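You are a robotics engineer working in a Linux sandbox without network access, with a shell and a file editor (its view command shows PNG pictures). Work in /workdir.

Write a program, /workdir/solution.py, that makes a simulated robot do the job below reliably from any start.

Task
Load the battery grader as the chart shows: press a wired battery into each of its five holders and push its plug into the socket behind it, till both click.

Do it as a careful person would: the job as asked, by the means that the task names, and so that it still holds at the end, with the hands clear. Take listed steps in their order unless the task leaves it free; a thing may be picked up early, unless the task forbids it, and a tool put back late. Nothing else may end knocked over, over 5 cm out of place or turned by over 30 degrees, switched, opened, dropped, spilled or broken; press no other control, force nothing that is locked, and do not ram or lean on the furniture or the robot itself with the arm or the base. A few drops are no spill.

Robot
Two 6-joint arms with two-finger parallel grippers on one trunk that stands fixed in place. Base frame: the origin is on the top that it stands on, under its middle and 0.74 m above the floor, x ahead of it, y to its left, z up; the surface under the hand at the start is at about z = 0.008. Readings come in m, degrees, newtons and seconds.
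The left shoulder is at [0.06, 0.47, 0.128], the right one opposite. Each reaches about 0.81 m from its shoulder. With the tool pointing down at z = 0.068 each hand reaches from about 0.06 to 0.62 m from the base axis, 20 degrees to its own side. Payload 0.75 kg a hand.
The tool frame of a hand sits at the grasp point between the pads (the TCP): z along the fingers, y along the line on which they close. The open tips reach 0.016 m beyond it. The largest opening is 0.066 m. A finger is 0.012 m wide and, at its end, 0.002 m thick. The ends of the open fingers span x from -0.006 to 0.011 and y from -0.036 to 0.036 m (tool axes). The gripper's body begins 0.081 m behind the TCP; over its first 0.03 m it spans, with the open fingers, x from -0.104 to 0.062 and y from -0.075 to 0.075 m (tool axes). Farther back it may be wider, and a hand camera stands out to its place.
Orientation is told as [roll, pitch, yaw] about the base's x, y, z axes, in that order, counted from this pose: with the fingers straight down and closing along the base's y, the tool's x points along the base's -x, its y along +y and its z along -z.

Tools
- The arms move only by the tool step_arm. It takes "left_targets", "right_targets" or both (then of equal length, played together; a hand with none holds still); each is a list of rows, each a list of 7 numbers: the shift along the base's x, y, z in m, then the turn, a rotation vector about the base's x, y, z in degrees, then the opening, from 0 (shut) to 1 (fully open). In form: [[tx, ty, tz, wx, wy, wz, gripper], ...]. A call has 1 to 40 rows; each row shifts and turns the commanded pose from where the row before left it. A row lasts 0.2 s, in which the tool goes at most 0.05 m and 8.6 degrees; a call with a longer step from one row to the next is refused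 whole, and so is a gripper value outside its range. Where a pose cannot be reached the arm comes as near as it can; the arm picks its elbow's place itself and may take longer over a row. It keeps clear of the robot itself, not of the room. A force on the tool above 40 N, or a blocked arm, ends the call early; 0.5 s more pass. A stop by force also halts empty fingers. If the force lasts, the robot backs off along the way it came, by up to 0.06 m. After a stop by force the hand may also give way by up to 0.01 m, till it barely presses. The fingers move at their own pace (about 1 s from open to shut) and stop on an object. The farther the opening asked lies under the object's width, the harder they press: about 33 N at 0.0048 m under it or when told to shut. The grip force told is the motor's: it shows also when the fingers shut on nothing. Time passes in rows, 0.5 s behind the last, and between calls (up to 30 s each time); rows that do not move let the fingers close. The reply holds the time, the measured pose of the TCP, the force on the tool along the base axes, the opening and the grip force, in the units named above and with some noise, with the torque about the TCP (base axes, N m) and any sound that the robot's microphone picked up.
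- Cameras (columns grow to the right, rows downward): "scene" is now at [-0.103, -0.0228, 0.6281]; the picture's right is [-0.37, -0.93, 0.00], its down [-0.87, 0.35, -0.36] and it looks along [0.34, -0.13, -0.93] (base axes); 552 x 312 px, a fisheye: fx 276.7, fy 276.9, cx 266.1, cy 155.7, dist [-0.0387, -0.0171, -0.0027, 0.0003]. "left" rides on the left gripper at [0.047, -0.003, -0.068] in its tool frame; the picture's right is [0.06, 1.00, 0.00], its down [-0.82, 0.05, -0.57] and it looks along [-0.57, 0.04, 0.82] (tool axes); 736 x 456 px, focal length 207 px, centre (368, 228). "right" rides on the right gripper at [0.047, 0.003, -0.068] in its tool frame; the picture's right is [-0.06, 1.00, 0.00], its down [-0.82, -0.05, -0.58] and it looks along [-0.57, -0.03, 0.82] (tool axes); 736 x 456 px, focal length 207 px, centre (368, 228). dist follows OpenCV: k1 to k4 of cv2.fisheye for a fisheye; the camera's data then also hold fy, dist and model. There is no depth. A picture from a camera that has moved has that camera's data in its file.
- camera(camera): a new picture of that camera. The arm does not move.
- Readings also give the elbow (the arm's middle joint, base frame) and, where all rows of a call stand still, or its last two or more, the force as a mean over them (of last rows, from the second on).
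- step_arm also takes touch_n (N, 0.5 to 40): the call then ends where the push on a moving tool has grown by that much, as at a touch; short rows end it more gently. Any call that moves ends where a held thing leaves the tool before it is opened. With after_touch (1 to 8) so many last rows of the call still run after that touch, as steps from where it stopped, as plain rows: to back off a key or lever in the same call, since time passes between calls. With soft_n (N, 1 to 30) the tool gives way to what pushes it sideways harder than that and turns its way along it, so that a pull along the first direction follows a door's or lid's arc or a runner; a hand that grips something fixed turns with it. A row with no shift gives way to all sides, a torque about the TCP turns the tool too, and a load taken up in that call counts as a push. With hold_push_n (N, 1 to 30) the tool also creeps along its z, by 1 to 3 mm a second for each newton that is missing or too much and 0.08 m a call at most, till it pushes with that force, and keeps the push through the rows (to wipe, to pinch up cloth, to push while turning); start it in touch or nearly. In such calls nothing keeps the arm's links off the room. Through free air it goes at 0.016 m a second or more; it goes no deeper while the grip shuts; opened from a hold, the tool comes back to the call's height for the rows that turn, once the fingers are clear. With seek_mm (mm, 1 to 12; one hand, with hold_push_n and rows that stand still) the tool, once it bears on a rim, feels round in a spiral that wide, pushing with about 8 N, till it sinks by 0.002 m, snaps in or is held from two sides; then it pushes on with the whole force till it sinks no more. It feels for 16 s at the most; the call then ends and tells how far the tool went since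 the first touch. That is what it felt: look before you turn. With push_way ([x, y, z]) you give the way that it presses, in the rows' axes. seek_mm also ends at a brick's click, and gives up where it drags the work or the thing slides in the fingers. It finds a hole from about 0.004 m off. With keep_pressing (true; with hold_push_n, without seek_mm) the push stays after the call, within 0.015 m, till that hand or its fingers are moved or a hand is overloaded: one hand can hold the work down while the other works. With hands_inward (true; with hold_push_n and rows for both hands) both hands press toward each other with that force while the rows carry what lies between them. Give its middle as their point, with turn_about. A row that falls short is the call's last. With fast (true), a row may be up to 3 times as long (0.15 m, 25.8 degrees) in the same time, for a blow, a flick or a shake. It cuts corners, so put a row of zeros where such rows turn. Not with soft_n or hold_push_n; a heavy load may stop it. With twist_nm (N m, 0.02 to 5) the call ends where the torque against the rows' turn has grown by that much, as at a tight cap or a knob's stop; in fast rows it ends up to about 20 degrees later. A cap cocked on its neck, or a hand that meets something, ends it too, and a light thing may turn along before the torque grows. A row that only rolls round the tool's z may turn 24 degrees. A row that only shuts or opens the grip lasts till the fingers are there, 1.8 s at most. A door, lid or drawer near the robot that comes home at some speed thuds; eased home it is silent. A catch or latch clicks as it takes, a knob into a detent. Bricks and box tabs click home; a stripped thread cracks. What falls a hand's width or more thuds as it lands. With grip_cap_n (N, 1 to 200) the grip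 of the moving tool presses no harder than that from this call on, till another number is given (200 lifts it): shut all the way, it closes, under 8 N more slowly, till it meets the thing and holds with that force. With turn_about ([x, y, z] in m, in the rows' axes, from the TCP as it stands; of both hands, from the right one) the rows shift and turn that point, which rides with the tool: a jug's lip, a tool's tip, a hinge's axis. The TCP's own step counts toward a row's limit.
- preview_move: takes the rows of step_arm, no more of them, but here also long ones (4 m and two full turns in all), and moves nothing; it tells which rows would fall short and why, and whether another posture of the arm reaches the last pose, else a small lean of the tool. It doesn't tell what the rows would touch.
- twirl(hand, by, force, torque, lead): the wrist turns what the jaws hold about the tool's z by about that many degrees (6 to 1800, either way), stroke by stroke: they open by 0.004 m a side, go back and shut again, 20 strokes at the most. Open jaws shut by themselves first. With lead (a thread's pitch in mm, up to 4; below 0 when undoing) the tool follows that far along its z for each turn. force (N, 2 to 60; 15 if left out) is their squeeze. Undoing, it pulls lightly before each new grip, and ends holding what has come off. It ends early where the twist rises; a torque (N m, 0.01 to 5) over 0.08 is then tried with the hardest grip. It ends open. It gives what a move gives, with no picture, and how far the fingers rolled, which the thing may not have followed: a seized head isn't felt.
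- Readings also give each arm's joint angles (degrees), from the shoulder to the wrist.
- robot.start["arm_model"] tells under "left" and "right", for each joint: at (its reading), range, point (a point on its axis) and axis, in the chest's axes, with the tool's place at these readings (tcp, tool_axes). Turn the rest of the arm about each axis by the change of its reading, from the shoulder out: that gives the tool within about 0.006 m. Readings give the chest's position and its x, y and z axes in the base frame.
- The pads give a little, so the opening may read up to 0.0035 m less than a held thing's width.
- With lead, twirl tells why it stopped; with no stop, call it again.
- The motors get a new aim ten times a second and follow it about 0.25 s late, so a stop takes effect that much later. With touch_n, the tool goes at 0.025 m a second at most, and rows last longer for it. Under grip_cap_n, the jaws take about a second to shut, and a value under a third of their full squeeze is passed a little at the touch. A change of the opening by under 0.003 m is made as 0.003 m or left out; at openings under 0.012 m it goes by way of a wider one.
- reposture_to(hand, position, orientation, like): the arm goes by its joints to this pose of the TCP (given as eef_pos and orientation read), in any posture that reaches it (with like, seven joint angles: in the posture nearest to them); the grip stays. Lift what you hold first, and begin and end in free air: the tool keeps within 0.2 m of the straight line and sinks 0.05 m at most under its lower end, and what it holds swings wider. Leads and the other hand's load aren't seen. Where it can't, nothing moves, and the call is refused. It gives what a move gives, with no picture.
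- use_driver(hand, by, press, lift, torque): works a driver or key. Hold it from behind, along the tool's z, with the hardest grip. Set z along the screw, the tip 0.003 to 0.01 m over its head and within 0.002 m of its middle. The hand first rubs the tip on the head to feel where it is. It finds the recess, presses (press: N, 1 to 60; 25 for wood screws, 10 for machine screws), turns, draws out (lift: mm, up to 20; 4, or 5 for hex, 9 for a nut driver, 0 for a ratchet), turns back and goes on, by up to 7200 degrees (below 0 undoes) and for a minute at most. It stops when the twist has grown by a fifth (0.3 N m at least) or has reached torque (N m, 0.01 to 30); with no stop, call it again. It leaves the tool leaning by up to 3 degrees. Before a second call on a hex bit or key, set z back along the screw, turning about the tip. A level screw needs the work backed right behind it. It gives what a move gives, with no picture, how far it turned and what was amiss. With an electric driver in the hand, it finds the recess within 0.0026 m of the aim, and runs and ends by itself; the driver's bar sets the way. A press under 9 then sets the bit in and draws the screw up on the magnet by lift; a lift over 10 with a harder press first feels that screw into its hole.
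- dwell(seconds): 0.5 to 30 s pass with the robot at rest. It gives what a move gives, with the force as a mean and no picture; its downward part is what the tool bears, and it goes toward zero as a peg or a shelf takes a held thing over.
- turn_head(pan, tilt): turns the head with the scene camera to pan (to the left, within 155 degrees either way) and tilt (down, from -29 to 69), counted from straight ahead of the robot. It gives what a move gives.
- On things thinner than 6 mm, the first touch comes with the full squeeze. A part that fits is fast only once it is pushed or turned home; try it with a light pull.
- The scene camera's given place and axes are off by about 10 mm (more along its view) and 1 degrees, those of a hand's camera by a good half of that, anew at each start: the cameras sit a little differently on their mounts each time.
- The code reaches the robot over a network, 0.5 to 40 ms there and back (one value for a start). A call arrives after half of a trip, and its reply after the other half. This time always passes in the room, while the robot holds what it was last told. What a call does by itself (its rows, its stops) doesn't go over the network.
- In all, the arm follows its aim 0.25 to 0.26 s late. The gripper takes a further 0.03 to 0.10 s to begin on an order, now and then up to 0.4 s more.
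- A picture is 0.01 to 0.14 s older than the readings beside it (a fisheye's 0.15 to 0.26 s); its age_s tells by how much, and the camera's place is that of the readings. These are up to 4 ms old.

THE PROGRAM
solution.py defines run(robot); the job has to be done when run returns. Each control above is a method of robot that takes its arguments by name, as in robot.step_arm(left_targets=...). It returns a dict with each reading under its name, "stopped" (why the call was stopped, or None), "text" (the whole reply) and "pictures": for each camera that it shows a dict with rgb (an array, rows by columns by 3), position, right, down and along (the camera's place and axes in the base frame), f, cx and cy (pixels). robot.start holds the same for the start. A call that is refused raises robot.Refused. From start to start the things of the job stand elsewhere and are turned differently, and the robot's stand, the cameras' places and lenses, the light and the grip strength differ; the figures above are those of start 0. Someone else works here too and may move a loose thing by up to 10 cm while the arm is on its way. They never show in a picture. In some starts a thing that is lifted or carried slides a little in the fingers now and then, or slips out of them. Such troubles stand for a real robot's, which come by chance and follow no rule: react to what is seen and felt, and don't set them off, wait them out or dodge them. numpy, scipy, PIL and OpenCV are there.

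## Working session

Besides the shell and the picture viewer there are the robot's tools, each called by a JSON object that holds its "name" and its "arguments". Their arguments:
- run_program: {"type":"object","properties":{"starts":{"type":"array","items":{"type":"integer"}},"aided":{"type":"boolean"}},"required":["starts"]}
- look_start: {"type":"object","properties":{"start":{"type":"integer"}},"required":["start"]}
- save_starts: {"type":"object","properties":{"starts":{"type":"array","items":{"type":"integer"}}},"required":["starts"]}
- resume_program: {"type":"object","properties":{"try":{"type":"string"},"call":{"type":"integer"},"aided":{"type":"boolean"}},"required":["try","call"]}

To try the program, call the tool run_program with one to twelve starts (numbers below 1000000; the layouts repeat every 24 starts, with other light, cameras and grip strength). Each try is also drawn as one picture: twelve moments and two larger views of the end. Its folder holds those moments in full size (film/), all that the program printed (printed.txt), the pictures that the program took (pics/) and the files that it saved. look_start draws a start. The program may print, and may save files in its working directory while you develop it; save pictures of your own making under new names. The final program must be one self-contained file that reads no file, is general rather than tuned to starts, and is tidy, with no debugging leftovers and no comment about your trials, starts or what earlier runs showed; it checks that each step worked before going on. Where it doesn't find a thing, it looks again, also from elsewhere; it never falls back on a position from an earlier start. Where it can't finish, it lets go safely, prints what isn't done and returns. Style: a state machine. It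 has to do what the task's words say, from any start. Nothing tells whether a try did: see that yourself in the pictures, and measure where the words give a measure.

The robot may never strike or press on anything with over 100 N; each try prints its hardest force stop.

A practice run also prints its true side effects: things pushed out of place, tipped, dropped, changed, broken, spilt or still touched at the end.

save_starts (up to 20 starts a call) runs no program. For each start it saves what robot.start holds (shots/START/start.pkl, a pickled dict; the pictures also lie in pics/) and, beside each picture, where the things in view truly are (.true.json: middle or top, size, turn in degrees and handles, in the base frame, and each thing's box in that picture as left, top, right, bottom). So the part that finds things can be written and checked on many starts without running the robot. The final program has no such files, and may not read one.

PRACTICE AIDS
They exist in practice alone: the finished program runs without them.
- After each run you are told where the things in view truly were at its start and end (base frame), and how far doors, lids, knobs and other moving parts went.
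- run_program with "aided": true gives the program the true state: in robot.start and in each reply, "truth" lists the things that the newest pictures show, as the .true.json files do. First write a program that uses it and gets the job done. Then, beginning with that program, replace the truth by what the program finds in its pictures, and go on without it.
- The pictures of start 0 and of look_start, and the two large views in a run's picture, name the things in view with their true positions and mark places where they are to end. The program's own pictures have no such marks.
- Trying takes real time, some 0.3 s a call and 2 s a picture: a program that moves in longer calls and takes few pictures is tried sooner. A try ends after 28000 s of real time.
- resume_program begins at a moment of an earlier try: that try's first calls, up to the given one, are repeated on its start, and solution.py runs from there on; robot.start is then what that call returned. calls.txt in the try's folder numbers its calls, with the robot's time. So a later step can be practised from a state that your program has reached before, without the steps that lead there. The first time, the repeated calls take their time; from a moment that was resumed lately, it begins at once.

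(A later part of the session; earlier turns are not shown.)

View /tmp/m.png

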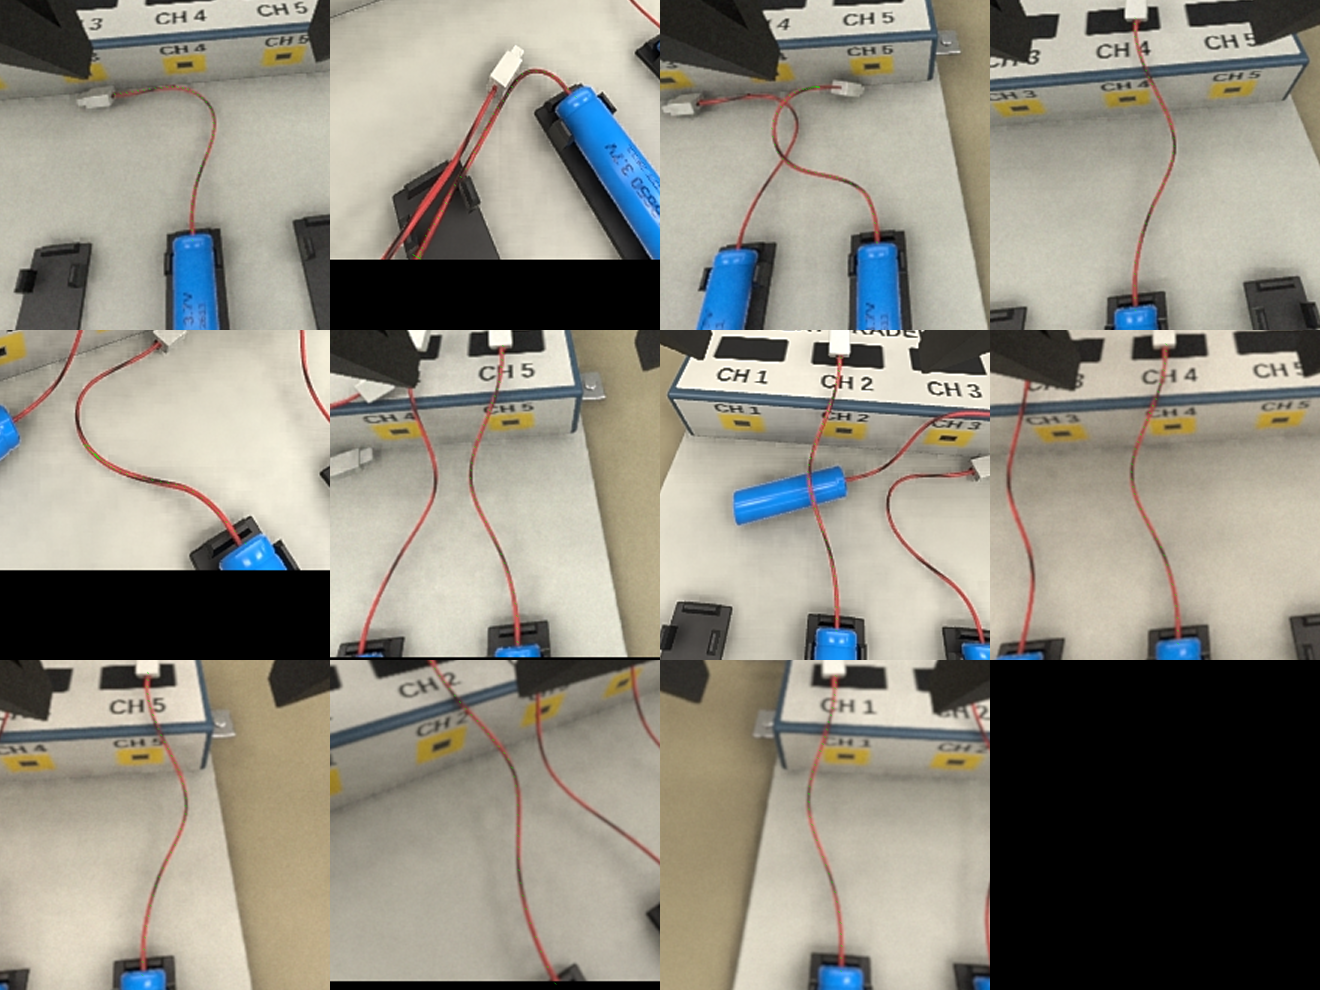

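```bash
cd /workdir && ls -la . src dev && cat src/a_head.py src/b_vision.py
```

```text
.:
total 88
drwxr-xr-x  9 agent agent  4096 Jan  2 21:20 .
drwxr-xr-x 22 root  root   4096 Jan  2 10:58 ..
drwxr-xr-x  2 agent agent  4096 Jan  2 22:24 __pycache__
drwxr-xr-x  2 agent agent  4096 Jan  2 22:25 dev
-rw-r--r--  1 agent agent   515 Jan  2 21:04 dump.py
drwxr-xr-x  2 agent agent  4096 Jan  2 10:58 pics
drwxr-xr-x 25 agent agent  4096 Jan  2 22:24 runs
drwxr-xr-x 26 agent agent  4096 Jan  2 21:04 shots
-rw-r--r--  1 agent agent 48589 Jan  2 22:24 solution.py
drwxr-xr-x  2 agent agent  4096 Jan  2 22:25 src
drwxr-xr-x  3 agent agent  4096 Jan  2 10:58 start0

dev:
total 148
drwxr-xr-x 2 agent agent 4096 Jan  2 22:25 .
drwxr-xr-x 9 agent agent 4096 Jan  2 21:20 ..
-rw-r--r-- 1 agent agent 1483 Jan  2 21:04 base.py
-rw-r--r-- 1 agent agent  315 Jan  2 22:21 dshow.py
-rw-r--r-- 1 agent agent  902 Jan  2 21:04 e1.py
-rw-r--r-- 1 agent agent 1437 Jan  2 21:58 e10.py
-rw-r--r-- 1 agent agent 2617 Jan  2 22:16 e11.py
-rw-r--r-- 1 agent agent  600 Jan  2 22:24 e12.py
-rw-r--r-- 1 agent agent 1464 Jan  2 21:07 e2.py
-rw-r--r-- 1 agent agent 1939 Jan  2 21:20 e3.py
-rw-r--r-- 1 agent agent  831 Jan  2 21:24 e4.py
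-rw-r--r-- 1 agent agent 1098 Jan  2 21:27 e5.py
-rw-r--r-- 1 agent agent 3060 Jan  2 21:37 e6.py
-rw-r--r-- 1 agent agent  896 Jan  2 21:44 e7.py
-rw-r--r-- 1 agent agent  694 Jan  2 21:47 e8.py
-rw-r--r-- 1 agent agent 1868 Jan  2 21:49 e9.py
-rw-r--r-- 1 agent agent  279 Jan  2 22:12 emb.py
-rw-r--r-- 1 agent agent 5606 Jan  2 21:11 fit0.py
-rw-r--r-- 1 agent agent 3033 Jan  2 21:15 fit1.py
-rw-r--r-- 1 agent agent 3583 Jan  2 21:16 fit2.py
-rw-r--r-- 1 agent agent 1949 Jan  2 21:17 fit3.py
-rw-r--r-- 1 agent agent  657 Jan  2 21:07 geo.py
-rw-r--r-- 1 agent agent 1670 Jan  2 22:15 lib.py
-rwxr-xr-x 1 agent agent   96 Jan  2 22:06 mk.sh
-rw-r--r-- 1 agent agent  884 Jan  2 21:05 mont.py
-rw-r--r-- 1 agent agent 1005 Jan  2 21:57 odd.py
-rw-r--r-- 1 agent agent 2515 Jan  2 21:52 p1.py
-rw-r--r-- 1 agent agent 2832 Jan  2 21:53 p2.py
-rw-r--r-- 1 agent agent 1741 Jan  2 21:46 sim_settle.py
-rw-r--r-- 1 agent agent  856 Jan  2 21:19 t1.py
-rw-r--r-- 1 agent agent  434 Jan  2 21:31 t2.py
-rw-r--r-- 1 agent agent 1786 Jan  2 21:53 t3.py
-rw-r--r-- 1 agent agent  727 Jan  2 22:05 t4.py
-rw-r--r-- 1 agent agent  617 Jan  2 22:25 t5.py
-rw-r--r-- 1 agent agent 2971 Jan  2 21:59 x_common.py
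-rw-r--r-- 1 agent agent 1539 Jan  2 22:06 x_dev.py

src:
total 64
drwxr-xr-x 2 agent agent  4096 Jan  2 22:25 .
drwxr-xr-x 9 agent agent  4096 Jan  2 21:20 ..
-rw-r--r-- 1 agent agent  2842 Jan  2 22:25 a_head.py
-rw-r--r-- 1 agent agent 13545 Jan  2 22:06 b_vision.py
-rw-r--r-- 1 agent agent  2888 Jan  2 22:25 b_wlead.py
-rw-r--r-- 1 agent agent 16929 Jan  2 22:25 c_arm.py
-rw-r--r-- 1 agent agent 10273 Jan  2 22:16 e_job.py
"""Load the battery grader: a battery into each holder, its plug into the socket behind.

Lengths are in metres and angles in radians unless a name says otherwise. "World" is the
grader's frame: its origin lies on the bench under the middle holder, x points to the sockets.
"""
import re
from enum import Enum

import cv2
import numpy as np
from scipy import ndimage
from scipy.spatial.transform import Rotation

DEG = np.pi / 180
MM = 0.001
GRID = np.indices((5, 5, 5)).reshape(3, -1).T - 2.0

# The grader.
CHANNEL_Y = 0.066 * np.arange(2, -3, -1)
PLATE_Z = 0.008
HOLDER_HALF = (0.0378, 0.0138)
HOLDER_Z = 0.011
PANEL_X = 0.1247
SOCKET_Z = 0.0335
TOP_Z = 0.059
MARK_HALF = (0.01365, 0.0101)
HOLE_HALF = (0.0048, 0.0029)

# A wired battery. The x axes of battery and plug point away from the battery's free end.
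CELL_HALF = 0.0325
CELL_R = 0.009
LEAD_LENGTH = (0.12, 0.16)
PLUG_BODY = np.array([(0, -6, -4), (17, 6, 4)]) * MM
PLUG_NOSE = np.array([(17, -4.3, -2.4), (24, 4.3, 2.4)]) * MM

# The fingers, in the tool frame: the middle of their end edges, and their largest opening.
TIP = np.array([0.0035, 0.0, 0.016])
FULL_OPENING = 0.066


# ---------------------------------------------------------------------------- geometry

def rot(vector):
    """Rotation matrix of a rotation vector."""
    return cv2.Rodrigues(np.asarray(vector, float))[0]


def rotvec(matrix):
    return Rotation.from_matrix(matrix[:3, :3]).as_rotvec()


def pose(turn=None, place=(0, 0, 0)):
    out = np.eye(4)
    if turn is not None:
        out[:3, :3] = turn
    out[:3, 3] = place
    return out


def inv(frame):
    return pose(frame[:3, :3].T, -frame[:3, :3].T @ frame[:3, 3])


def apply(frame, points):
    return np.asarray(points, float) @ frame[:3, :3].T + frame[:3, 3]


def shifted(frame, x=0.0, y=0.0, z=0.0):
    return pose(frame[:3, :3], frame[:3, 3] + (x, y, z))


def nudged(frame, step):
    """The frame turned about its origin by step[:3] and shifted by step[3:], in outer axes."""
    return pose(rot(step[:3]) @ frame[:3, :3], frame[:3, 3] + step[3:])


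def between(start, end):
    """The step that nudges start into end."""
    return np.r_[rotvec(end[:3, :3] @ start[:3, :3].T), end[:3, 3] - start[:3, 3]]


def flat_pose(place, yaw):
    return pose(rot((0, 0, yaw)), place)


def heading(frame):
    return np.arctan2(frame[1, 0], frame[0, 0])


def wrap(angle):
    return (angle + np.pi) % (2 * np.pi) - np.pi


def unit(vectors):
    return vectors / np.maximum(np.linalg.norm(vectors, axis=-1, keepdims=True), 1e-12)


def tip_pose(place, yaw=0.0, tilt=0.0, roll=0.0):
    """Tool pose with the fingertips at place, facing along yaw, the fingers tilted forward."""
    turn = rot((0, 0, yaw)) @ rot((roll, 0, 0)) @ rot((0, -tilt, 0)) @ np.diag([-1.0, 1.0, -1.0])
    return pose(turn, np.asarray(place, float) - turn @ TIP)


# ---------------------------------------------------------------------------- pictures

class View:
    """A picture with its lens, and the colour layers that the edge fits use."""

    def __init__(self, picture):
        self.rgb = np.asarray(picture["rgb"], np.float32)
        self.focal = np.array([picture["f"], picture.get("fy", picture["f"])])
        self.centre = np.array([picture["cx"], picture["cy"]]) - 0.5
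        self.fisheye = picture.get("dist") if picture.get("model") == "fisheye" else None
        axes = np.stack([picture[name] for name in ("right", "down", "along")], axis=1)
        self.told = pose(Rotation.from_matrix(axes).as_matrix(), picture["position"])
        self.camera = None
        self.cover = np.zeros(self.rgb.shape[:2], bool)
        self.smooth = cv2.GaussianBlur(self.rgb, (0, 0), 0.7)

    def pixels(self, points):
        """Where points of the camera's frame show in the picture."""
        flat = points[..., :2] / np.maximum(points[..., 2:], 1e-4)
        if self.fisheye is not None:
            radius = np.maximum(np.linalg.norm(flat, axis=-1, keepdims=True), 1e-9)
            angle = np.arctan(radius)
            bend = 1 + sum(k * angle ** (2 * i + 2) for i, k in enumerate(self.fisheye))
            flat = flat * angle * bend / radius
        return flat * self.focal + self.centre

    def colours(self, pixels):
        """The colours at a grid of pixel positions; black outside of the picture."""
        grid = np.clip(pixels, -9, 9999).astype(np.float32)
        return cv2.remap(self.smooth, grid[..., 0], grid[..., 1], cv2.INTER_LINEAR)

    def contains(self, pixels, margin=3):
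        size = np.array(self.rgb.shape[1::-1])
        return np.all((pixels > margin) & (pixels < size - 1 - margin), axis=-1)

    def plan(self, middle, half, height, step):
        """The level plane at that height as seen from above, and the place of each pixel."""
        xs, ys = (m + np.arange(-h, h + step / 2, step) for m, h in zip(middle, half))
        places = np.stack(np.meshgrid(xs, ys, indexing="ij"), axis=-1)
        points = np.dstack([places, np.full(places.shape[:2], height)])
        return self.colours(self.pixels(apply(inv(self.camera), points))), places


def grey(rgb):
    return rgb.mean(axis=-1)


def blueness(rgb):
    return (rgb[..., 2] - rgb[..., 0]) / (grey(rgb) + 20)


def yellowness(rgb):
    return ((rgb[..., 0] + rgb[..., 1]) / 2 - rgb[..., 2]) / (grey(rgb) + 20)


def redness(rgb):
    return (rgb[..., 0] - rgb[..., 1]) / (grey(rgb) + 20)


# Kinds of edges: colour weights that rise outward, and a test of the colours inside and outside.
DARK, YELLOW, BLUE, WHITE = range(4)
EDGE_WEIGHTS = np.array([[1 / 3, 1 / 3, 1 / 3], [-0.5, -0.5, 1], [1, 0, -1], [-0.2, -0.3, -0.5]])
EDGE_TESTS = (
    lambda inside, outside: (grey(inside) < 0.7 * grey(outside)) & (blueness(inside) < 0.35),
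    lambda inside, outside: (yellowness(inside) > 0.4) & (grey(outside) > 0.7 * grey(inside)),
    lambda inside, outside: (blueness(inside) > 0.4) & (blueness(outside) < 0.6 * blueness(inside)),
    lambda inside, outside: grey(inside) > grey(outside) + 4,
)


def sampled(segments):
    """Edge points with direction, outward side and kind, from (from, to, outward, kind, count)."""
    rows = [np.r_[np.add(a, t * np.subtract(b, a)), np.subtract(b, a), outward, kind]
            for a, b, outward, kind, count in segments for t in (np.arange(count) + 0.5) / count]
    return np.array(rows)


def find_edges(view, edges, seen, reach):
    """Look across each edge point for its edge: which were found, where, and the normals."""
    points = apply(seen, edges[:, :3])
    here = view.pixels(points)
    along, outward = (view.pixels(points + 1e-4 * unit(edges[:, i:i + 3]) @ seen[:3, :3].T) - here
                      for i in (3, 6))
    along = unit(along)
    normal = along[:, ::-1] * (1, -1)
    normal *= np.where(np.sum(normal * outward, axis=1) < 0, -1, 1)[:, None]
    kind = edges[:, 9].astype(int)
    offsets = np.arange(-reach - 2.5, reach + 2.6, 0.5)
    line = here[:, None] + normal[:, None] * offsets[:, None]
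    strips = [view.colours(line + side * along[:, None]) for side in (-1, 0, 1)]
    colours = sum(strips) / 3
    level = np.einsum("nkc,nc->nk", colours, EDGE_WEIGHTS[kind])
    rise = level[:, 2:] - level[:, :-2]
    before, peak, after = rise[:, 3:-5], rise[:, 4:-4], rise[:, 5:-3]
    crosswise = np.einsum("nkc,nc->nk", strips[2] - strips[0], EDGE_WEIGHTS[kind])[:, 5:-5] / 2
    good = (peak >= before) & (peak > after) & (peak > 2.5) & (np.abs(crosswise) < 0.6 * peak + 1)
    for index, test in enumerate(EDGE_TESTS):
        rows = kind == index
        good[rows] &= test(colours[rows, 1:-9], colours[rows, 9:-1])
    best = np.argmax(good * peak / (1 + (offsets[5:-5] / reach) ** 2), axis=1)
    pick = np.arange(len(best)), best
    bend = np.minimum(before[pick] - 2 * peak[pick] + after[pick], -1e-6)
    offset = offsets[5:-5][best] + np.clip(0.25 * (before[pick] - after[pick]) / bend, -0.5, 0.5)
    found = good[pick] & (points[:, 2] > 0.015) & view.contains(here, reach / 2 + 3)
    return found, here + normal * offset[:, None], normal


class Fit:
    """A model laid onto its edges in a picture.

    The model's frame is given in a reference frame, in which the camera stands at `camera`.
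    `spread` holds the doubt of the guess, as standard deviations of a nudge in the model's axes.
    """

    def __init__(self, view, outline, camera, guess, spread, reaches, pivot=(0, 0, 0)):
        start = inv(camera) @ guess
        prior = np.diag(1 / np.square(spread))
        step = np.zeros(6)
        for reach in reaches:
            seen = start @ self._motion(step, pivot)
            edges = outline(inv(seen)[:3, 3])
            found, target, normal = find_edges(view, edges, seen, reach)
            points, target, normal = edges[found, :3], target[found], normal[found]
            scale = max(reach / 5, 0.4)
            for _ in range(4):
                seen = start @ self._motion(step, pivot)
                local = apply(seen, points)
                miss = np.sum((view.pixels(local) - target) * normal, axis=1)
                lateral = normal * view.focal / local[:, 2:]
                depth = -np.sum(lateral * local[:, :2], axis=1) / local[:, 2]
                slope = np.c_[lateral, depth] @ seen[:3, :3]
                jacobian = np.c_[np.cross(points - pivot, slope), slope]
                weight = 1 / (1 + (miss / scale) ** 2) / (1.5 * scale) ** 2
                self.information = jacobian.T @ (jacobian * weight[:, None]) + prior
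                step -= np.linalg.solve(self.information, jacobian.T @ (weight * miss) + prior @ step)
        self.step = step
        self.pose = guess @ self._motion(step, pivot)
        self.matched = edges[found][np.abs(miss) < 0.8]
        self.count = len(self.matched)
        self.doubt = np.sqrt(np.diag(np.linalg.inv(self.information)))

    @staticmethod
    def _motion(step, pivot):
        turn = rot(step[:3])
        return pose(turn, pivot + step[3:] - turn @ pivot)


def grader_outline(eye):
    """The outlines of the holders' bases, of the sockets' yellow marks and of their holes."""
    half_x, half_y = HOLDER_HALF
    segments = []
    for y in CHANNEL_Y:
        for side in (1, -1):
            edge = y + side * half_y
            z = PLATE_Z if side * (eye[1] - edge) > 0 else HOLDER_Z
            segments.append(((-0.018, edge, z), (0.018, edge, z), (0, side, 0), DARK, 7))
            end = side * half_x
            if side * (eye[0] - end) > 0:
                segments.append(((end, y - 0.011, PLATE_Z), (end, y + 0.011, PLATE_Z), (side, 0, 0), DARK, 6))
            for (wide, high), kind, count in ((MARK_HALF, YELLOW, 5), (HOLE_HALF, DARK, 2)):
                for sense in (np.array([0, 1, 0]), np.array([0, 0, 1])):
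                    middle = np.array([PANEL_X, y, SOCKET_Z]) + side * sense * (0, wide, high)
                    run = 0.75 * (1 - sense) * (0, wide, high)
                    segments.append((middle - run, middle + run, side * sense, kind, count))
    return sampled(segments)


def finger_lines(width):
    """For each finger at that opening, in the tool frame: its inner, end and outer edge."""
    lines = np.array([[(-1.4, -0.2, 16.2), (-13.0, 3.0, -14.3)], [(-1.4, -0.2, 16.2), (8.5, -0.2, 16.0)],
                      [(8.5, 1.4, 16.0), (12.9, 9.9, -4.2)]]) * MM + (0, width / 2, 0)
    return lines, lines * (1, -1, 1)


def finger_outline(width):
    segments = []
    for side, lines in zip((1, -1), finger_lines(width)):
        for (a, b), outward, count in zip(lines, ((0, -side, 0), (0, -side, 0), (1, side, 0)), (12, 6, 10)):
            segments.append((a + 0.12 * (b - a), b - 0.12 * (b - a), outward, DARK, count))
    edges = sampled(segments)
    return lambda eye: edges


def finger_cover(view, mount, width):
    """The part of a hand's picture that its own fingers hide."""
    cover = np.zeros(view.rgb.shape[:2], np.uint8)
    for lines in finger_lines(width):
        inner, _, outer = view.pixels(apply(inv(mount), lines))
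        far = [line[0] + 2000 * unit(line[1] - line[0]) for line in (inner, outer)]
        cv2.fillConvexPoly(cover, np.round([far[0], inner[0], outer[0], far[1]]).astype(np.int32), 1)
    return cv2.dilate(cover, np.ones((5, 5), np.uint8)) > 0


def cell_outline(eye):
    """The outline of a battery as seen from eye."""
    toward = np.arctan2(eye[2], eye[1])
    spread = np.arccos(min(CELL_R / np.hypot(eye[1], eye[2]), 0.99))
    axis = np.array([1.0, 0, 0])
    segments = []
    for side in (1, -1):
        angle = toward + side * spread
        out = np.array([0, np.cos(angle), np.sin(angle)])
        segments.append((CELL_R * out - 0.029 * axis, CELL_R * out + 0.029 * axis, out, BLUE, 20))
        facing = side * eye[0] > CELL_HALF
        for angle in toward + np.pi * facing + np.linspace(-1, 1, 9):
            out = np.array([0, np.cos(angle), np.sin(angle)])
            rim = (CELL_R - 0.0003) * out + side * (CELL_HALF - 0.0003) * axis
            run = 1e-4 * np.cross(axis, out)
            segments.append((rim - run, rim + run, out if facing else side * axis, BLUE, 1))
    return sampled(segments)


def blobs(mask, places):
    """Middle, direction, length and width of each patch of a plan's mask."""
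    labels, count = ndimage.label(mask)
    found = []
    for index, box in enumerate(ndimage.find_objects(labels)):
        points = places[box][labels[box] == index + 1]
        if len(points) > 12:
            values, vectors = np.linalg.eigh(np.cov(points.T))
            width, length = np.sqrt(12 * np.maximum(values, 0))
            found.append((points.mean(axis=0), np.arctan2(vectors[1, 1], vectors[0, 1]), length, width))
    return found


def find_cells(view, middle, half, step):
    """Level poses of the batteries that show around a place, each either way round."""
    rgb, places = view.plan(middle, half, CELL_R, step)
    blue = np.clip((blueness(rgb) - 0.3) / 0.3, 0, 1)
    count = int(0.045 / step)
    offsets = (np.indices((2 * count + 1,) * 2).transpose(1, 2, 0) - count) * step
    yaws = np.arange(-90, 90, 6) * DEG
    kernels = []
    for yaw in yaws:
        along, across = np.abs(offsets @ rot((0, 0, yaw))[:2, :2]).transpose(2, 0, 1)
        inside = (along < 0.03) & (across < 0.007)
        around = (along < 0.043) & (across < 0.018) & ((along > 0.036) | (across > 0.012))
        kernels.append(inside / inside.sum() - 0.7 * around / around.sum())
    cells = []
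    while len(cells) < 8:
        scores = np.array([cv2.filter2D(blue, -1, kernel) for kernel in kernels])
        turn, *peak = np.unravel_index(np.argmax(scores), scores.shape)
        if scores.max() < 0.5:
            break
        cells.append(flat_pose((*places[tuple(peak)], CELL_R), yaws[turn]))
        along, across = np.abs((places - cells[-1][:2, 3]) @ cells[-1][:2, :2]).transpose(2, 0, 1)
        blue[(along < 0.036) & (across < 0.01)] = 0
    return cells


def find_holder_row(view, middle, half):
    """Middle, yaw and apparent scale of the row of five holders in view.camera's frame, or None."""
    rgb, places = view.plan(middle, half, HOLDER_Z, 1.5 * MM)
    level = grey(rgb)
    dark = (level > 0) & (level < 0.55 * ndimage.maximum_filter(ndimage.uniform_filter(level, 5), 25))
    spots = np.array([b[0] for b in blobs(dark & (blueness(rgb) < 0.35), places)
                      if 0.06 < b[2] < 0.105 and 0.02 < b[3] < 0.048]).reshape(-1, 2)
    best = None
    for first in spots:
        for last in spots:
            span = first - last
            scale = np.linalg.norm(span) / np.ptp(CHANNEL_Y)
            if not 0.85 < scale < 1.18 or span[1] < 2 * abs(span[0]):
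                continue
            row = last + np.linspace(0, 1, 5)[:, None] * span
            miss = np.linalg.norm(row[:, None] - spots, axis=2).min(axis=1).max()
            beside = view.colours(view.pixels(apply(inv(view.camera), np.c_[
                row - (0.05 * scale, 0), np.full(5, PLATE_Z)])[None]))
            if miss < 0.008 and np.median(grey(beside)) > 50 and (best is None or row[2, 0] < best[0][0]):
                best = row[2], np.arctan2(-span[0], span[1]), scale
    return best


def righted(camera, row):
    """The camera's world pose that puts a row of holders, seen from `camera`, where it belongs."""
    middle, yaw, scale = row
    world = inv(flat_pose((*middle, HOLDER_Z), yaw)) @ camera
    return pose(world[:3, :3], world[:3, 3] / scale + (0, 0, HOLDER_Z))
```

```bash
cd /workdir && cat src/b_wlead.py src/c_arm.py
```

```text
LEAD_STEP = 0.004
BENDS = np.array([(0.0, 0.0)] + [(angle * np.cos(turn), angle * np.sin(turn))
                                 for ring, angle in enumerate(np.array([7, 15, 27, 45]) * DEG)
                                 for turn in (np.arange(8) + ring / 2) * np.pi / 4])


def lead_odds(view):
    """For each pixel, the log odds that a red lead shows there; zero where the fingers hide it."""
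    level = np.clip(100 * redness(view.smooth) + 100, 0, 255)
    ridge = np.maximum(level - np.maximum(cv2.medianBlur(level.astype(np.uint8), 21), 100), 0) / 100
    odds = np.log(0.3 + 3 * ridge / (ridge + 0.3))
    return np.where(view.cover, 0, odds).astype(np.float32)


def read_at(view, layer, points):
    """A layer's values where a grid of world points shows; zero outside of the picture."""
    grid = np.clip(view.pixels(apply(inv(view.camera), points)), -9, 9999).astype(np.float32)
    return cv2.remap(layer, grid[..., 0], grid[..., 1], cv2.INTER_LINEAR)


def trace_lead(views, cell):
    """Follow the lead from a battery's +x end through several pictures, by a beam search.

    Gives the points along the lead, and the mean log odds of a step in one picture.
    """
    layers = [lead_odds(view) for view in views]
    places = apply(cell, (CELL_HALF, 0, 0) + 1.5 * MM * GRID[GRID[:, 0] == 0])
    ways = np.tile(cell[:3, 0], (len(places), 1))
    scores, trails = np.zeros(len(places)), places[:, None]
    best = -np.inf, None
    for step in range(1, int(LEAD_LENGTH[1] / LEAD_STEP) + 1):
        bends = BENDS * (1.6 if step < 3 else 1)
        across = unit(np.cross(ways, (0.01, 0.02, 1)))
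        aside = bends[:, :1] * across[:, None] + bends[:, 1:] * np.cross(ways, across)[:, None]
        angle = np.linalg.norm(bends, axis=1)
        turned = np.cos(angle)[:, None] * ways[:, None] + np.sinc(angle / np.pi)[:, None] * aside
        ends = places[:, None] + LEAD_STEP * turned
        odds = [sum(read_at(view, layer, ends - back * turned) for back in (0, LEAD_STEP / 2)) / 2
                for view, layer in zip(views, layers)]
        total = (scores[:, None] + np.mean(odds, axis=0) + 0.5 * np.minimum(np.min(odds, axis=0), 0)
                 - np.log1p((np.linalg.norm(BENDS, axis=1) / (25 * DEG)) ** 2) - (ends[..., 2] < -3 * MM)).ravel()
        order = np.argsort(-total)[:6000]
        ends, turned = ends.reshape(-1, 3), turned.reshape(-1, 3)
        bins = np.round(np.c_[ends[order] / (1.2 * MM), turned[order] * 2]).astype(np.int64) @ 1000 ** np.arange(6)
        keep = order[np.sort(np.unique(bins, return_index=True)[1])[:600]]
        places, ways, scores = ends[keep], turned[keep], total[keep]
        trails = np.concatenate([trails[keep // len(BENDS)], places[:, None]], axis=1)
        if step * LEAD_STEP >= LEAD_LENGTH[0] and scores[0] > best[0]:
            best = scores[0], trails[0]
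    return best[1], best[0] / len(best[1])

# ---------------------------------------------------------------------------- arms

STIFFNESS = np.array([85.0, 240.0, 125.0, 65.0, 115.0, 30.0])  # of the joints, in N m per radian
BLOCKED_N = 16


def sounds_in(reply):
    return re.findall(r"heard: (.*)", reply.get("text", ""))


class Chain:
    """The kinematics of an arm, in the base frame."""

    def __init__(self, model, chest):
        self.used = [i for i, (low, high) in enumerate(model["range"]) if high > low]
        self.axes = unit(np.array(model["axis"])[self.used]) @ chest[:3, :3].T
        self.points = apply(chest, np.array(model["point"])[self.used])
        self.zero = np.array(model["at"])[self.used] * DEG
        self.limits = np.array(model["range"])[self.used] * DEG
        turn = Rotation.from_matrix(np.array(model["tool_axes"]).T).as_matrix()
        self.tool = chest @ pose(turn, model["tcp"])
        self.shoulder = self.points[1]
        self.wrist = apply(inv(self.tool), self.points[4])
        self.length = np.linalg.norm(np.diff(self.points[[1, 2, 4]], axis=0), axis=1).sum()

    def forward(self, joints, point=None):
        """The tool's pose, and how each joint nudges it (or a point of it)."""
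        frame, axes, points = np.eye(4), [], []
        for axis, place, angle in zip(self.axes, self.points, joints - self.zero):
            axes.append(frame[:3, :3] @ axis)
            points.append(apply(frame, place))
            turn = rot(axis * angle)
            frame = frame @ pose(turn, place - turn @ place)
        frame = frame @ self.tool
        point = frame[:3, 3] if point is None else apply(frame, point)
        return frame, np.hstack([axes, np.cross(axes, point - np.array(points))]).T

    def inverse(self, target, joints):
        """The joint angles for a tool pose in the posture of `joints`, or None."""
        for _ in range(30):
            frame, jacobian = self.forward(joints)
            miss = between(frame, target)
            if np.abs(miss).max() < 2e-5:
                return joints
            step = np.linalg.solve(jacobian.T @ jacobian + 1e-6 * np.eye(6), jacobian.T @ miss)
            joints = joints + step / max(1, np.abs(step).max() / 0.4)
        return None

    def solve(self, target):
        """The joint angles for a tool pose in the arm's usual posture, or None."""
        if self.stretch(target) > 1:
            return None
        joints = self.zero.copy()
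        was, goal = (apply(frame, self.wrist) - self.points[0] for frame in (self.tool, target))
        joints[0] += wrap(np.arctan2(goal[1], goal[0]) - np.arctan2(was[1], was[0])) * self.axes[0][2]
        frame, jacobian = self.forward(joints)
        was, goal = frame[:, 1], target[:, 1]
        joints[5] += (np.arctan2(goal[1], goal[0]) - np.arctan2(was[1], was[0])) * np.sign(jacobian[2, 5])
        joints = self.inverse(target, wrap(joints))
        return None if joints is None else wrap(joints)

    def stretch(self, frame):
        """How much of the arm's length the tool pose takes."""
        return np.linalg.norm(apply(frame, self.wrist) - self.shoulder) / self.length

    def allows(self, joints, margin=3 * DEG):
        return bool(np.all((joints > self.limits[:, 0] + margin) & (joints < self.limits[:, 1] - margin)))


class Slack:
    """How far each joint rests behind its aim: its sag, plus or minus its friction. A Kalman filter."""

    def __init__(self):
        self.state = np.c_[np.zeros(6), (0.28, 0.6, 0.42, 0.2, 0.12, 0.15)] * DEG
        self.doubt = np.tile(np.diag(np.square((1.0 * DEG, 0.1 * DEG))), (6, 1, 1))

    def lead(self, way):
        return self.state[:, 0] + way * self.state[:, 1]

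    def rest(self, joints, aims):
        """Where the joints come to rest for each of these aims, for a few likely frictions."""
        friction = self.state[:, 1] + np.array([-0.07, 0, 0.07])[:, None, None] * DEG
        return np.clip(joints, aims - self.state[:, 0] - friction, aims - self.state[:, 0] + friction)

    def learn(self, lag, moved, travel):
        """Take in the lag after a move in free air; `travel` is the largest turn of a joint."""
        self.doubt += np.diag(np.square((0.02 * DEG + 0.05 * travel, 0.01 * DEG + 0.002 * min(travel, 0.4))))
        for joint, (sag, friction) in enumerate(self.state):
            stuck = abs(moved[joint]) < 0.025 * DEG
            slope = np.array([1, np.sign(lag[joint] - sag if stuck else moved[joint])])
            surprise = lag[joint] + stuck * slope[1] * 0.1 * DEG - slope @ (sag, friction)
            if stuck and surprise * slope[1] < 0:
                continue
            spread = self.doubt[joint] @ slope
            gain = spread / (slope @ spread + (0.12 * DEG) ** 2)
            self.state[joint] += gain * surprise
            self.doubt[joint] -= np.outer(gain, spread)
        self.state[:, 1] = np.clip(self.state[:, 1], 0.08 * DEG, 1.3 * DEG)


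class Hand:
    """An arm with its gripper and camera, moved and read in the world frame.

    The readings are off by the joints' zero errors and by the camera's mount. These and the
    robot's place are estimated from every picture of the grader, by a Kalman filter.
    """

    def __init__(self, robot, side):
        self.robot, self.side, self.reply = robot, side, robot.start
        start = robot.start
        chest = pose(Rotation.from_matrix(np.array(start["chest axes"]).T).as_matrix(), start["chest position"])
        self.chain = Chain(start["arm_model"][side], chest)
        self.command, self.opening = self.reading(), FULL_OPENING
        self.mount = inv(self.reading()) @ View(start["pictures"][side]).told
        self.stand = np.eye(4)
        self.zeros = np.zeros(6)
        self.trim = np.eye(4)
        self.doubt = np.diag(np.square(np.r_[np.array([0.5, 0.5, 0.6, 2.5, 2.5, 3.0]) * DEG,
                                             3 * DEG, 0.03, 0.03, 1 * MM, [0.5 * DEG] * 3]))
        self.slack = Slack()
        self.sounds = []
        self.misses = []

    # Readings.

    def value(self, name):
        return self.reply[f"{self.side}_{name}"]

    def reading(self):
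        turn = Rotation.from_euler("xyz", self.value("orientation"), degrees=True).as_matrix()
        return pose(turn @ np.diag([-1.0, 1.0, -1.0]), self.value("eef_pos"))

    def joints(self):
        """The joint angles, to the finer steps of the tool's reading."""
        coarse = np.array(self.value("joint angles"))[self.chain.used] * DEG
        frame, jacobian = self.chain.forward(coarse)
        weights = np.array([1 / (0.1 * DEG)] * 3 + [1 / (0.15 * MM)] * 3)
        rows = np.vstack([jacobian * weights[:, None], np.eye(6) / (0.1 * DEG)])
        miss = np.r_[between(frame, self.reading()) * weights, np.zeros(6)]
        return coarse + np.linalg.lstsq(rows, miss, rcond=None)[0]

    def force(self):
        return self.stand[:3, :3] @ self.value("force")

    def tool(self):
        """Where the tool truly is."""
        return self.stand @ self.chain.forward(self.joints() + self.zeros)[0] @ self.trim

    def tip(self):
        return apply(self.tool(), TIP)

    def joints_for(self, target):
        """The joint readings at which the tool truly is at target, or None."""
        joints = self.chain.solve(inv(self.stand) @ target @ inv(self.trim))
        if joints is None or not self.chain.allows(joints - self.zeros):
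            return None
        return joints - self.zeros

    def stretch(self, target):
        return self.chain.stretch(inv(self.stand) @ target @ inv(self.trim))

    # Pictures.

    def look(self):
        reply = self.robot.camera(camera=self.side)
        self.sounds += sounds_in(reply)
        view = View(reply["pictures"][self.side])
        view.camera = self.tool() @ self.mount
        view.cover = finger_cover(view, self.mount, self.value("width"))
        return view

    def find_mount(self, view):
        """Find the camera's place on the hand from the open fingers. True if that worked."""
        outline = finger_outline(self.value("width"))
        spread = [0.5 * DEG] * 3 + [0.008] * 3
        shifts = 0.007 * (np.indices((3, 3, 3)).reshape(3, -1).T - 1)
        fits = [Fit(view, outline, self.mount, pose(None, shift), spread, (16, 8, 4, 2, 2), TIP)
                for shift in shifts]
        best = max(fits, key=lambda fit: fit.count)
        if best.count >= 46:
            self.mount = inv(best.pose) @ self.mount
        return best.count >= 46

    def find_grader(self, view, guess=None, reaches=(6, 3, 2)):
        """Correct the hand's pose by the grader in a picture. True if it was seen well enough."""
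        camera = view.camera if guess is None else guess
        spread = np.r_[[1 * DEG] * 3, [3 * MM] * 3] * (1 if guess is None else 4)
        fit = Fit(view, grader_outline, camera, np.eye(4), spread, reaches, camera[:3, 3])
        self.last_fit = fit
        if fit.count < 25:
            return False
        view.camera = inv(fit.pose) @ camera
        self._learn(view.camera, np.linalg.inv(fit.information))
        return True

    def _learn(self, camera, noise):
        joints = self.joints()
        noise = noise + np.diag(np.square([0.25 * DEG] * 3 + [0.8 * MM] * 3))
        self.trim = np.eye(4)
        turn = self.stand[:3, :3]
        frame, jacobian = self.chain.forward(joints + self.zeros, self.mount[:3, 3])
        tool = self.stand @ frame
        expected = tool @ self.mount
        slopes = np.zeros((6, 13))
        slopes[:, :6] = np.vstack([turn @ jacobian[:3], turn @ jacobian[3:]])
        slopes[:, 6] = np.r_[0, 0, 1, np.cross((0, 0, 1), expected[:3, 3] - self.stand[:3, 3])]
        slopes[3:, 7:10] = np.eye(3)
        lever = expected[:3, 3] - apply(tool, TIP)
        slopes[:, 10:] = np.vstack([tool[:3, :3], np.cross(tool[:3, :3].T, lever).T])
        gain = self.doubt @ slopes.T @ np.linalg.inv(slopes @ self.doubt @ slopes.T + noise)
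        self.surprise = between(expected, camera)
        change = gain @ self.surprise
        self.doubt = self.doubt - gain @ slopes @ self.doubt
        self.zeros = self.zeros + change[:6]
        self.stand = nudged(self.stand, np.r_[0, 0, change[6:10]])
        self.mount = pose(rot(change[10:]), TIP - rot(change[10:]) @ TIP) @ self.mount
        self.trim = inv(self.tool()) @ camera @ inv(self.mount)

    # Moves.

    def grip_value(self):
        return float(np.clip(self.opening / FULL_OPENING, 0, 1))

    def rows(self, frames, pace):
        """Rows that take the commanded pose through frames, `pace` m a row at the most."""
        rows, last = [], self.command
        grip = self.grip_value()
        for frame in frames:
            step = between(last, frame)
            count = int(np.ceil(max(1, np.linalg.norm(step[3:]) / pace, np.linalg.norm(step[:3]) / (8.4 * DEG))))
            rows += [[*map(float, step[3:] / count), *map(float, step[:3] / count / DEG), grip]] * count
            last = frame
        return rows

    def send(self, frames, pace=0.048, **options):
        """Command the tool through base frames. False if it was stopped or fell short."""
        rows = self.rows(frames, pace)
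        for first in range(0, len(rows), 40):
            self.reply = self.robot.step_arm(**{f"{self.side}_targets": rows[first:first + 40]}, **options)
            self.sounds += sounds_in(self.reply)
            if self.reply["stopped"] or "out of reach" in self.reply["text"]:
                self.command = self.reading()
                return False
        self.command = frames[-1]
        return True

    def path(self, targets, pace):
        """Joint readings, a row apart, on straight lines through world poses; None if out of reach."""
        path, last = [], self.joints()
        for target in targets:
            joints = self.joints_for(target)
            if joints is None:
                return None
            frames = [self.chain.forward(last + t * (joints - last))[0] for t in np.linspace(0, 1, 5)]
            turn = max(np.linalg.norm(between(a, b)[:3]) for a, b in zip(frames, frames[1:]))
            start, shift = frames[0][:3, 3], frames[-1][:3, 3] - frames[0][:3, 3]
            count = int(max(np.linalg.norm(shift) / pace, 4 * turn / (7 * DEG))) + 1
            for t in np.arange(1, count + 1) / count:
                curved = last + t * (joints - last)
                straight = self.chain.inverse(pose(self.chain.forward(curved)[0][:3, :3], start + t * shift), curved)
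                path.append(curved if straight is None else straight)
            last = joints
        return path

    def reaches(self, *targets, stretch=0.97):
        """Whether the arm can go through these world poses."""
        path = self.path(targets, 0.1) if max(map(self.stretch, targets)) < stretch else None
        if path is None:
            return False
        keep = np.unique(np.linspace(len(path) - 1, 0, 36).round().astype(int))
        frames = [self.command] + [self.chain.forward(path[i])[0] for i in keep]
        steps = [between(a, b) for a, b in zip(frames, frames[1:])]
        rows = [[*map(float, step[3:]), *map(float, step[:3] / DEG), self.grip_value()] for step in steps]
        try:
            return "every row is in reach" in self.robot.preview_move(**{f"{self.side}_targets": rows})["text"]
        except self.robot.Refused:
            return False

    def follow(self, path, push=np.zeros(6), pace=0.048, **options):
        """Take the joints along a path, leading each by its lag and by `push`, and come to rest."""
        before = last = self.joints()
        frames, way = [], np.zeros(6)
        for joints in path:
            way = np.where(np.abs(joints - last) > 0.02 * DEG, np.sign(joints - last), way)
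            aim = joints + self.slack.lead(way) + push
            frames.append(self.chain.forward(aim)[0])
            last = joints
        if not self.send(frames + frames[-1:] * (1 if len(path) == 1 else 2), pace, **options):
            return False
        return push.any() or self._came_to_rest(aim, before, way if len(path) > 1 else None)

    def _came_to_rest(self, aim, before, way=None):
        """Learn from the lag that a move has left. False if something is in the hand's way."""
        if np.linalg.norm(self.force()) > BLOCKED_N:
            return False
        now = self.joints()
        self.slack.learn(aim - now, now - before if way is None else way, np.abs(now - before).max())
        return True

    def move(self, *targets, pace=0.04, **options):
        """Take the tool through world poses in free air. False if that didn't work."""
        path = self.path(targets, pace)
        return path is not None and self.follow(path, **options)

    def press(self, target, force, point):
        """Aim at a world pose, and push toward it with that force at a point of the tool."""
        joints = self.joints_for(target)
        torque = self.chain.forward(self.joints(), point)[1][3:].T @ self.stand[:3, :3].T @ force
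        return joints is not None and self.follow([joints], torque / STIFFNESS, pace=0.006)

    def relax(self):
        """Stop pushing, and stay."""
        self.send([self.chain.forward(self.joints() + self.slack.lead(0))[0]] * 2, 0.015)

    def creep(self, target, weights=(1, 1, 1)):
        """Bring the fingertips closer to those of a world pose by a pure shift, which jitters least."""
        before = self.joints()
        aim = self.chain.inverse(self.command, before)
        slopes = self.stand[:3, :3] @ self.chain.forward(before, TIP)[1].reshape(2, 3, 6)
        per_shift = np.linalg.inv(self.chain.forward(before)[1])[:, 3:]
        turn = between(self.tool(), target)[:3]
        miss = apply(target, TIP) - self.tip()
        shift = self.stand[:3, :3].T @ miss
        for size in (4 * MM, 1.5 * MM, 0.5 * MM, 0.15 * MM):
            shifts = shift + size * GRID
            moved = self.slack.rest(before, aim + shifts @ per_shift.T) - before
            cost = (np.sum(((moved @ slopes[1].T - miss) * weights) ** 2, axis=-1)
                    + np.sum((0.03 * (moved @ slopes[0].T - turn)) ** 2, axis=-1)).mean(axis=0)
            shift = shifts[np.argmin(cost)]
        return self.send([shifted(self.command, *shift)] * 2) and self._came_to_rest(aim + per_shift @ shift, before)

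    def settle(self, target, tolerance=0.6 * MM, tries=6):
        """Move to a world pose and correct until the fingertips are there. False if they aren't near."""
        miss = np.inf
        for _ in range(tries):
            if not (self.creep(target) if miss < 3 * MM else self.move(target, pace=0.015)):
                return False
            miss = np.linalg.norm(self.tip() - apply(target, TIP))
            self.misses.append(miss)
            if miss < tolerance:
                break
        return miss < 3 * tolerance

    def grip(self, opening, **options):
        self.opening = opening
        self.send([self.command], **options)
        return self.value("width")
```

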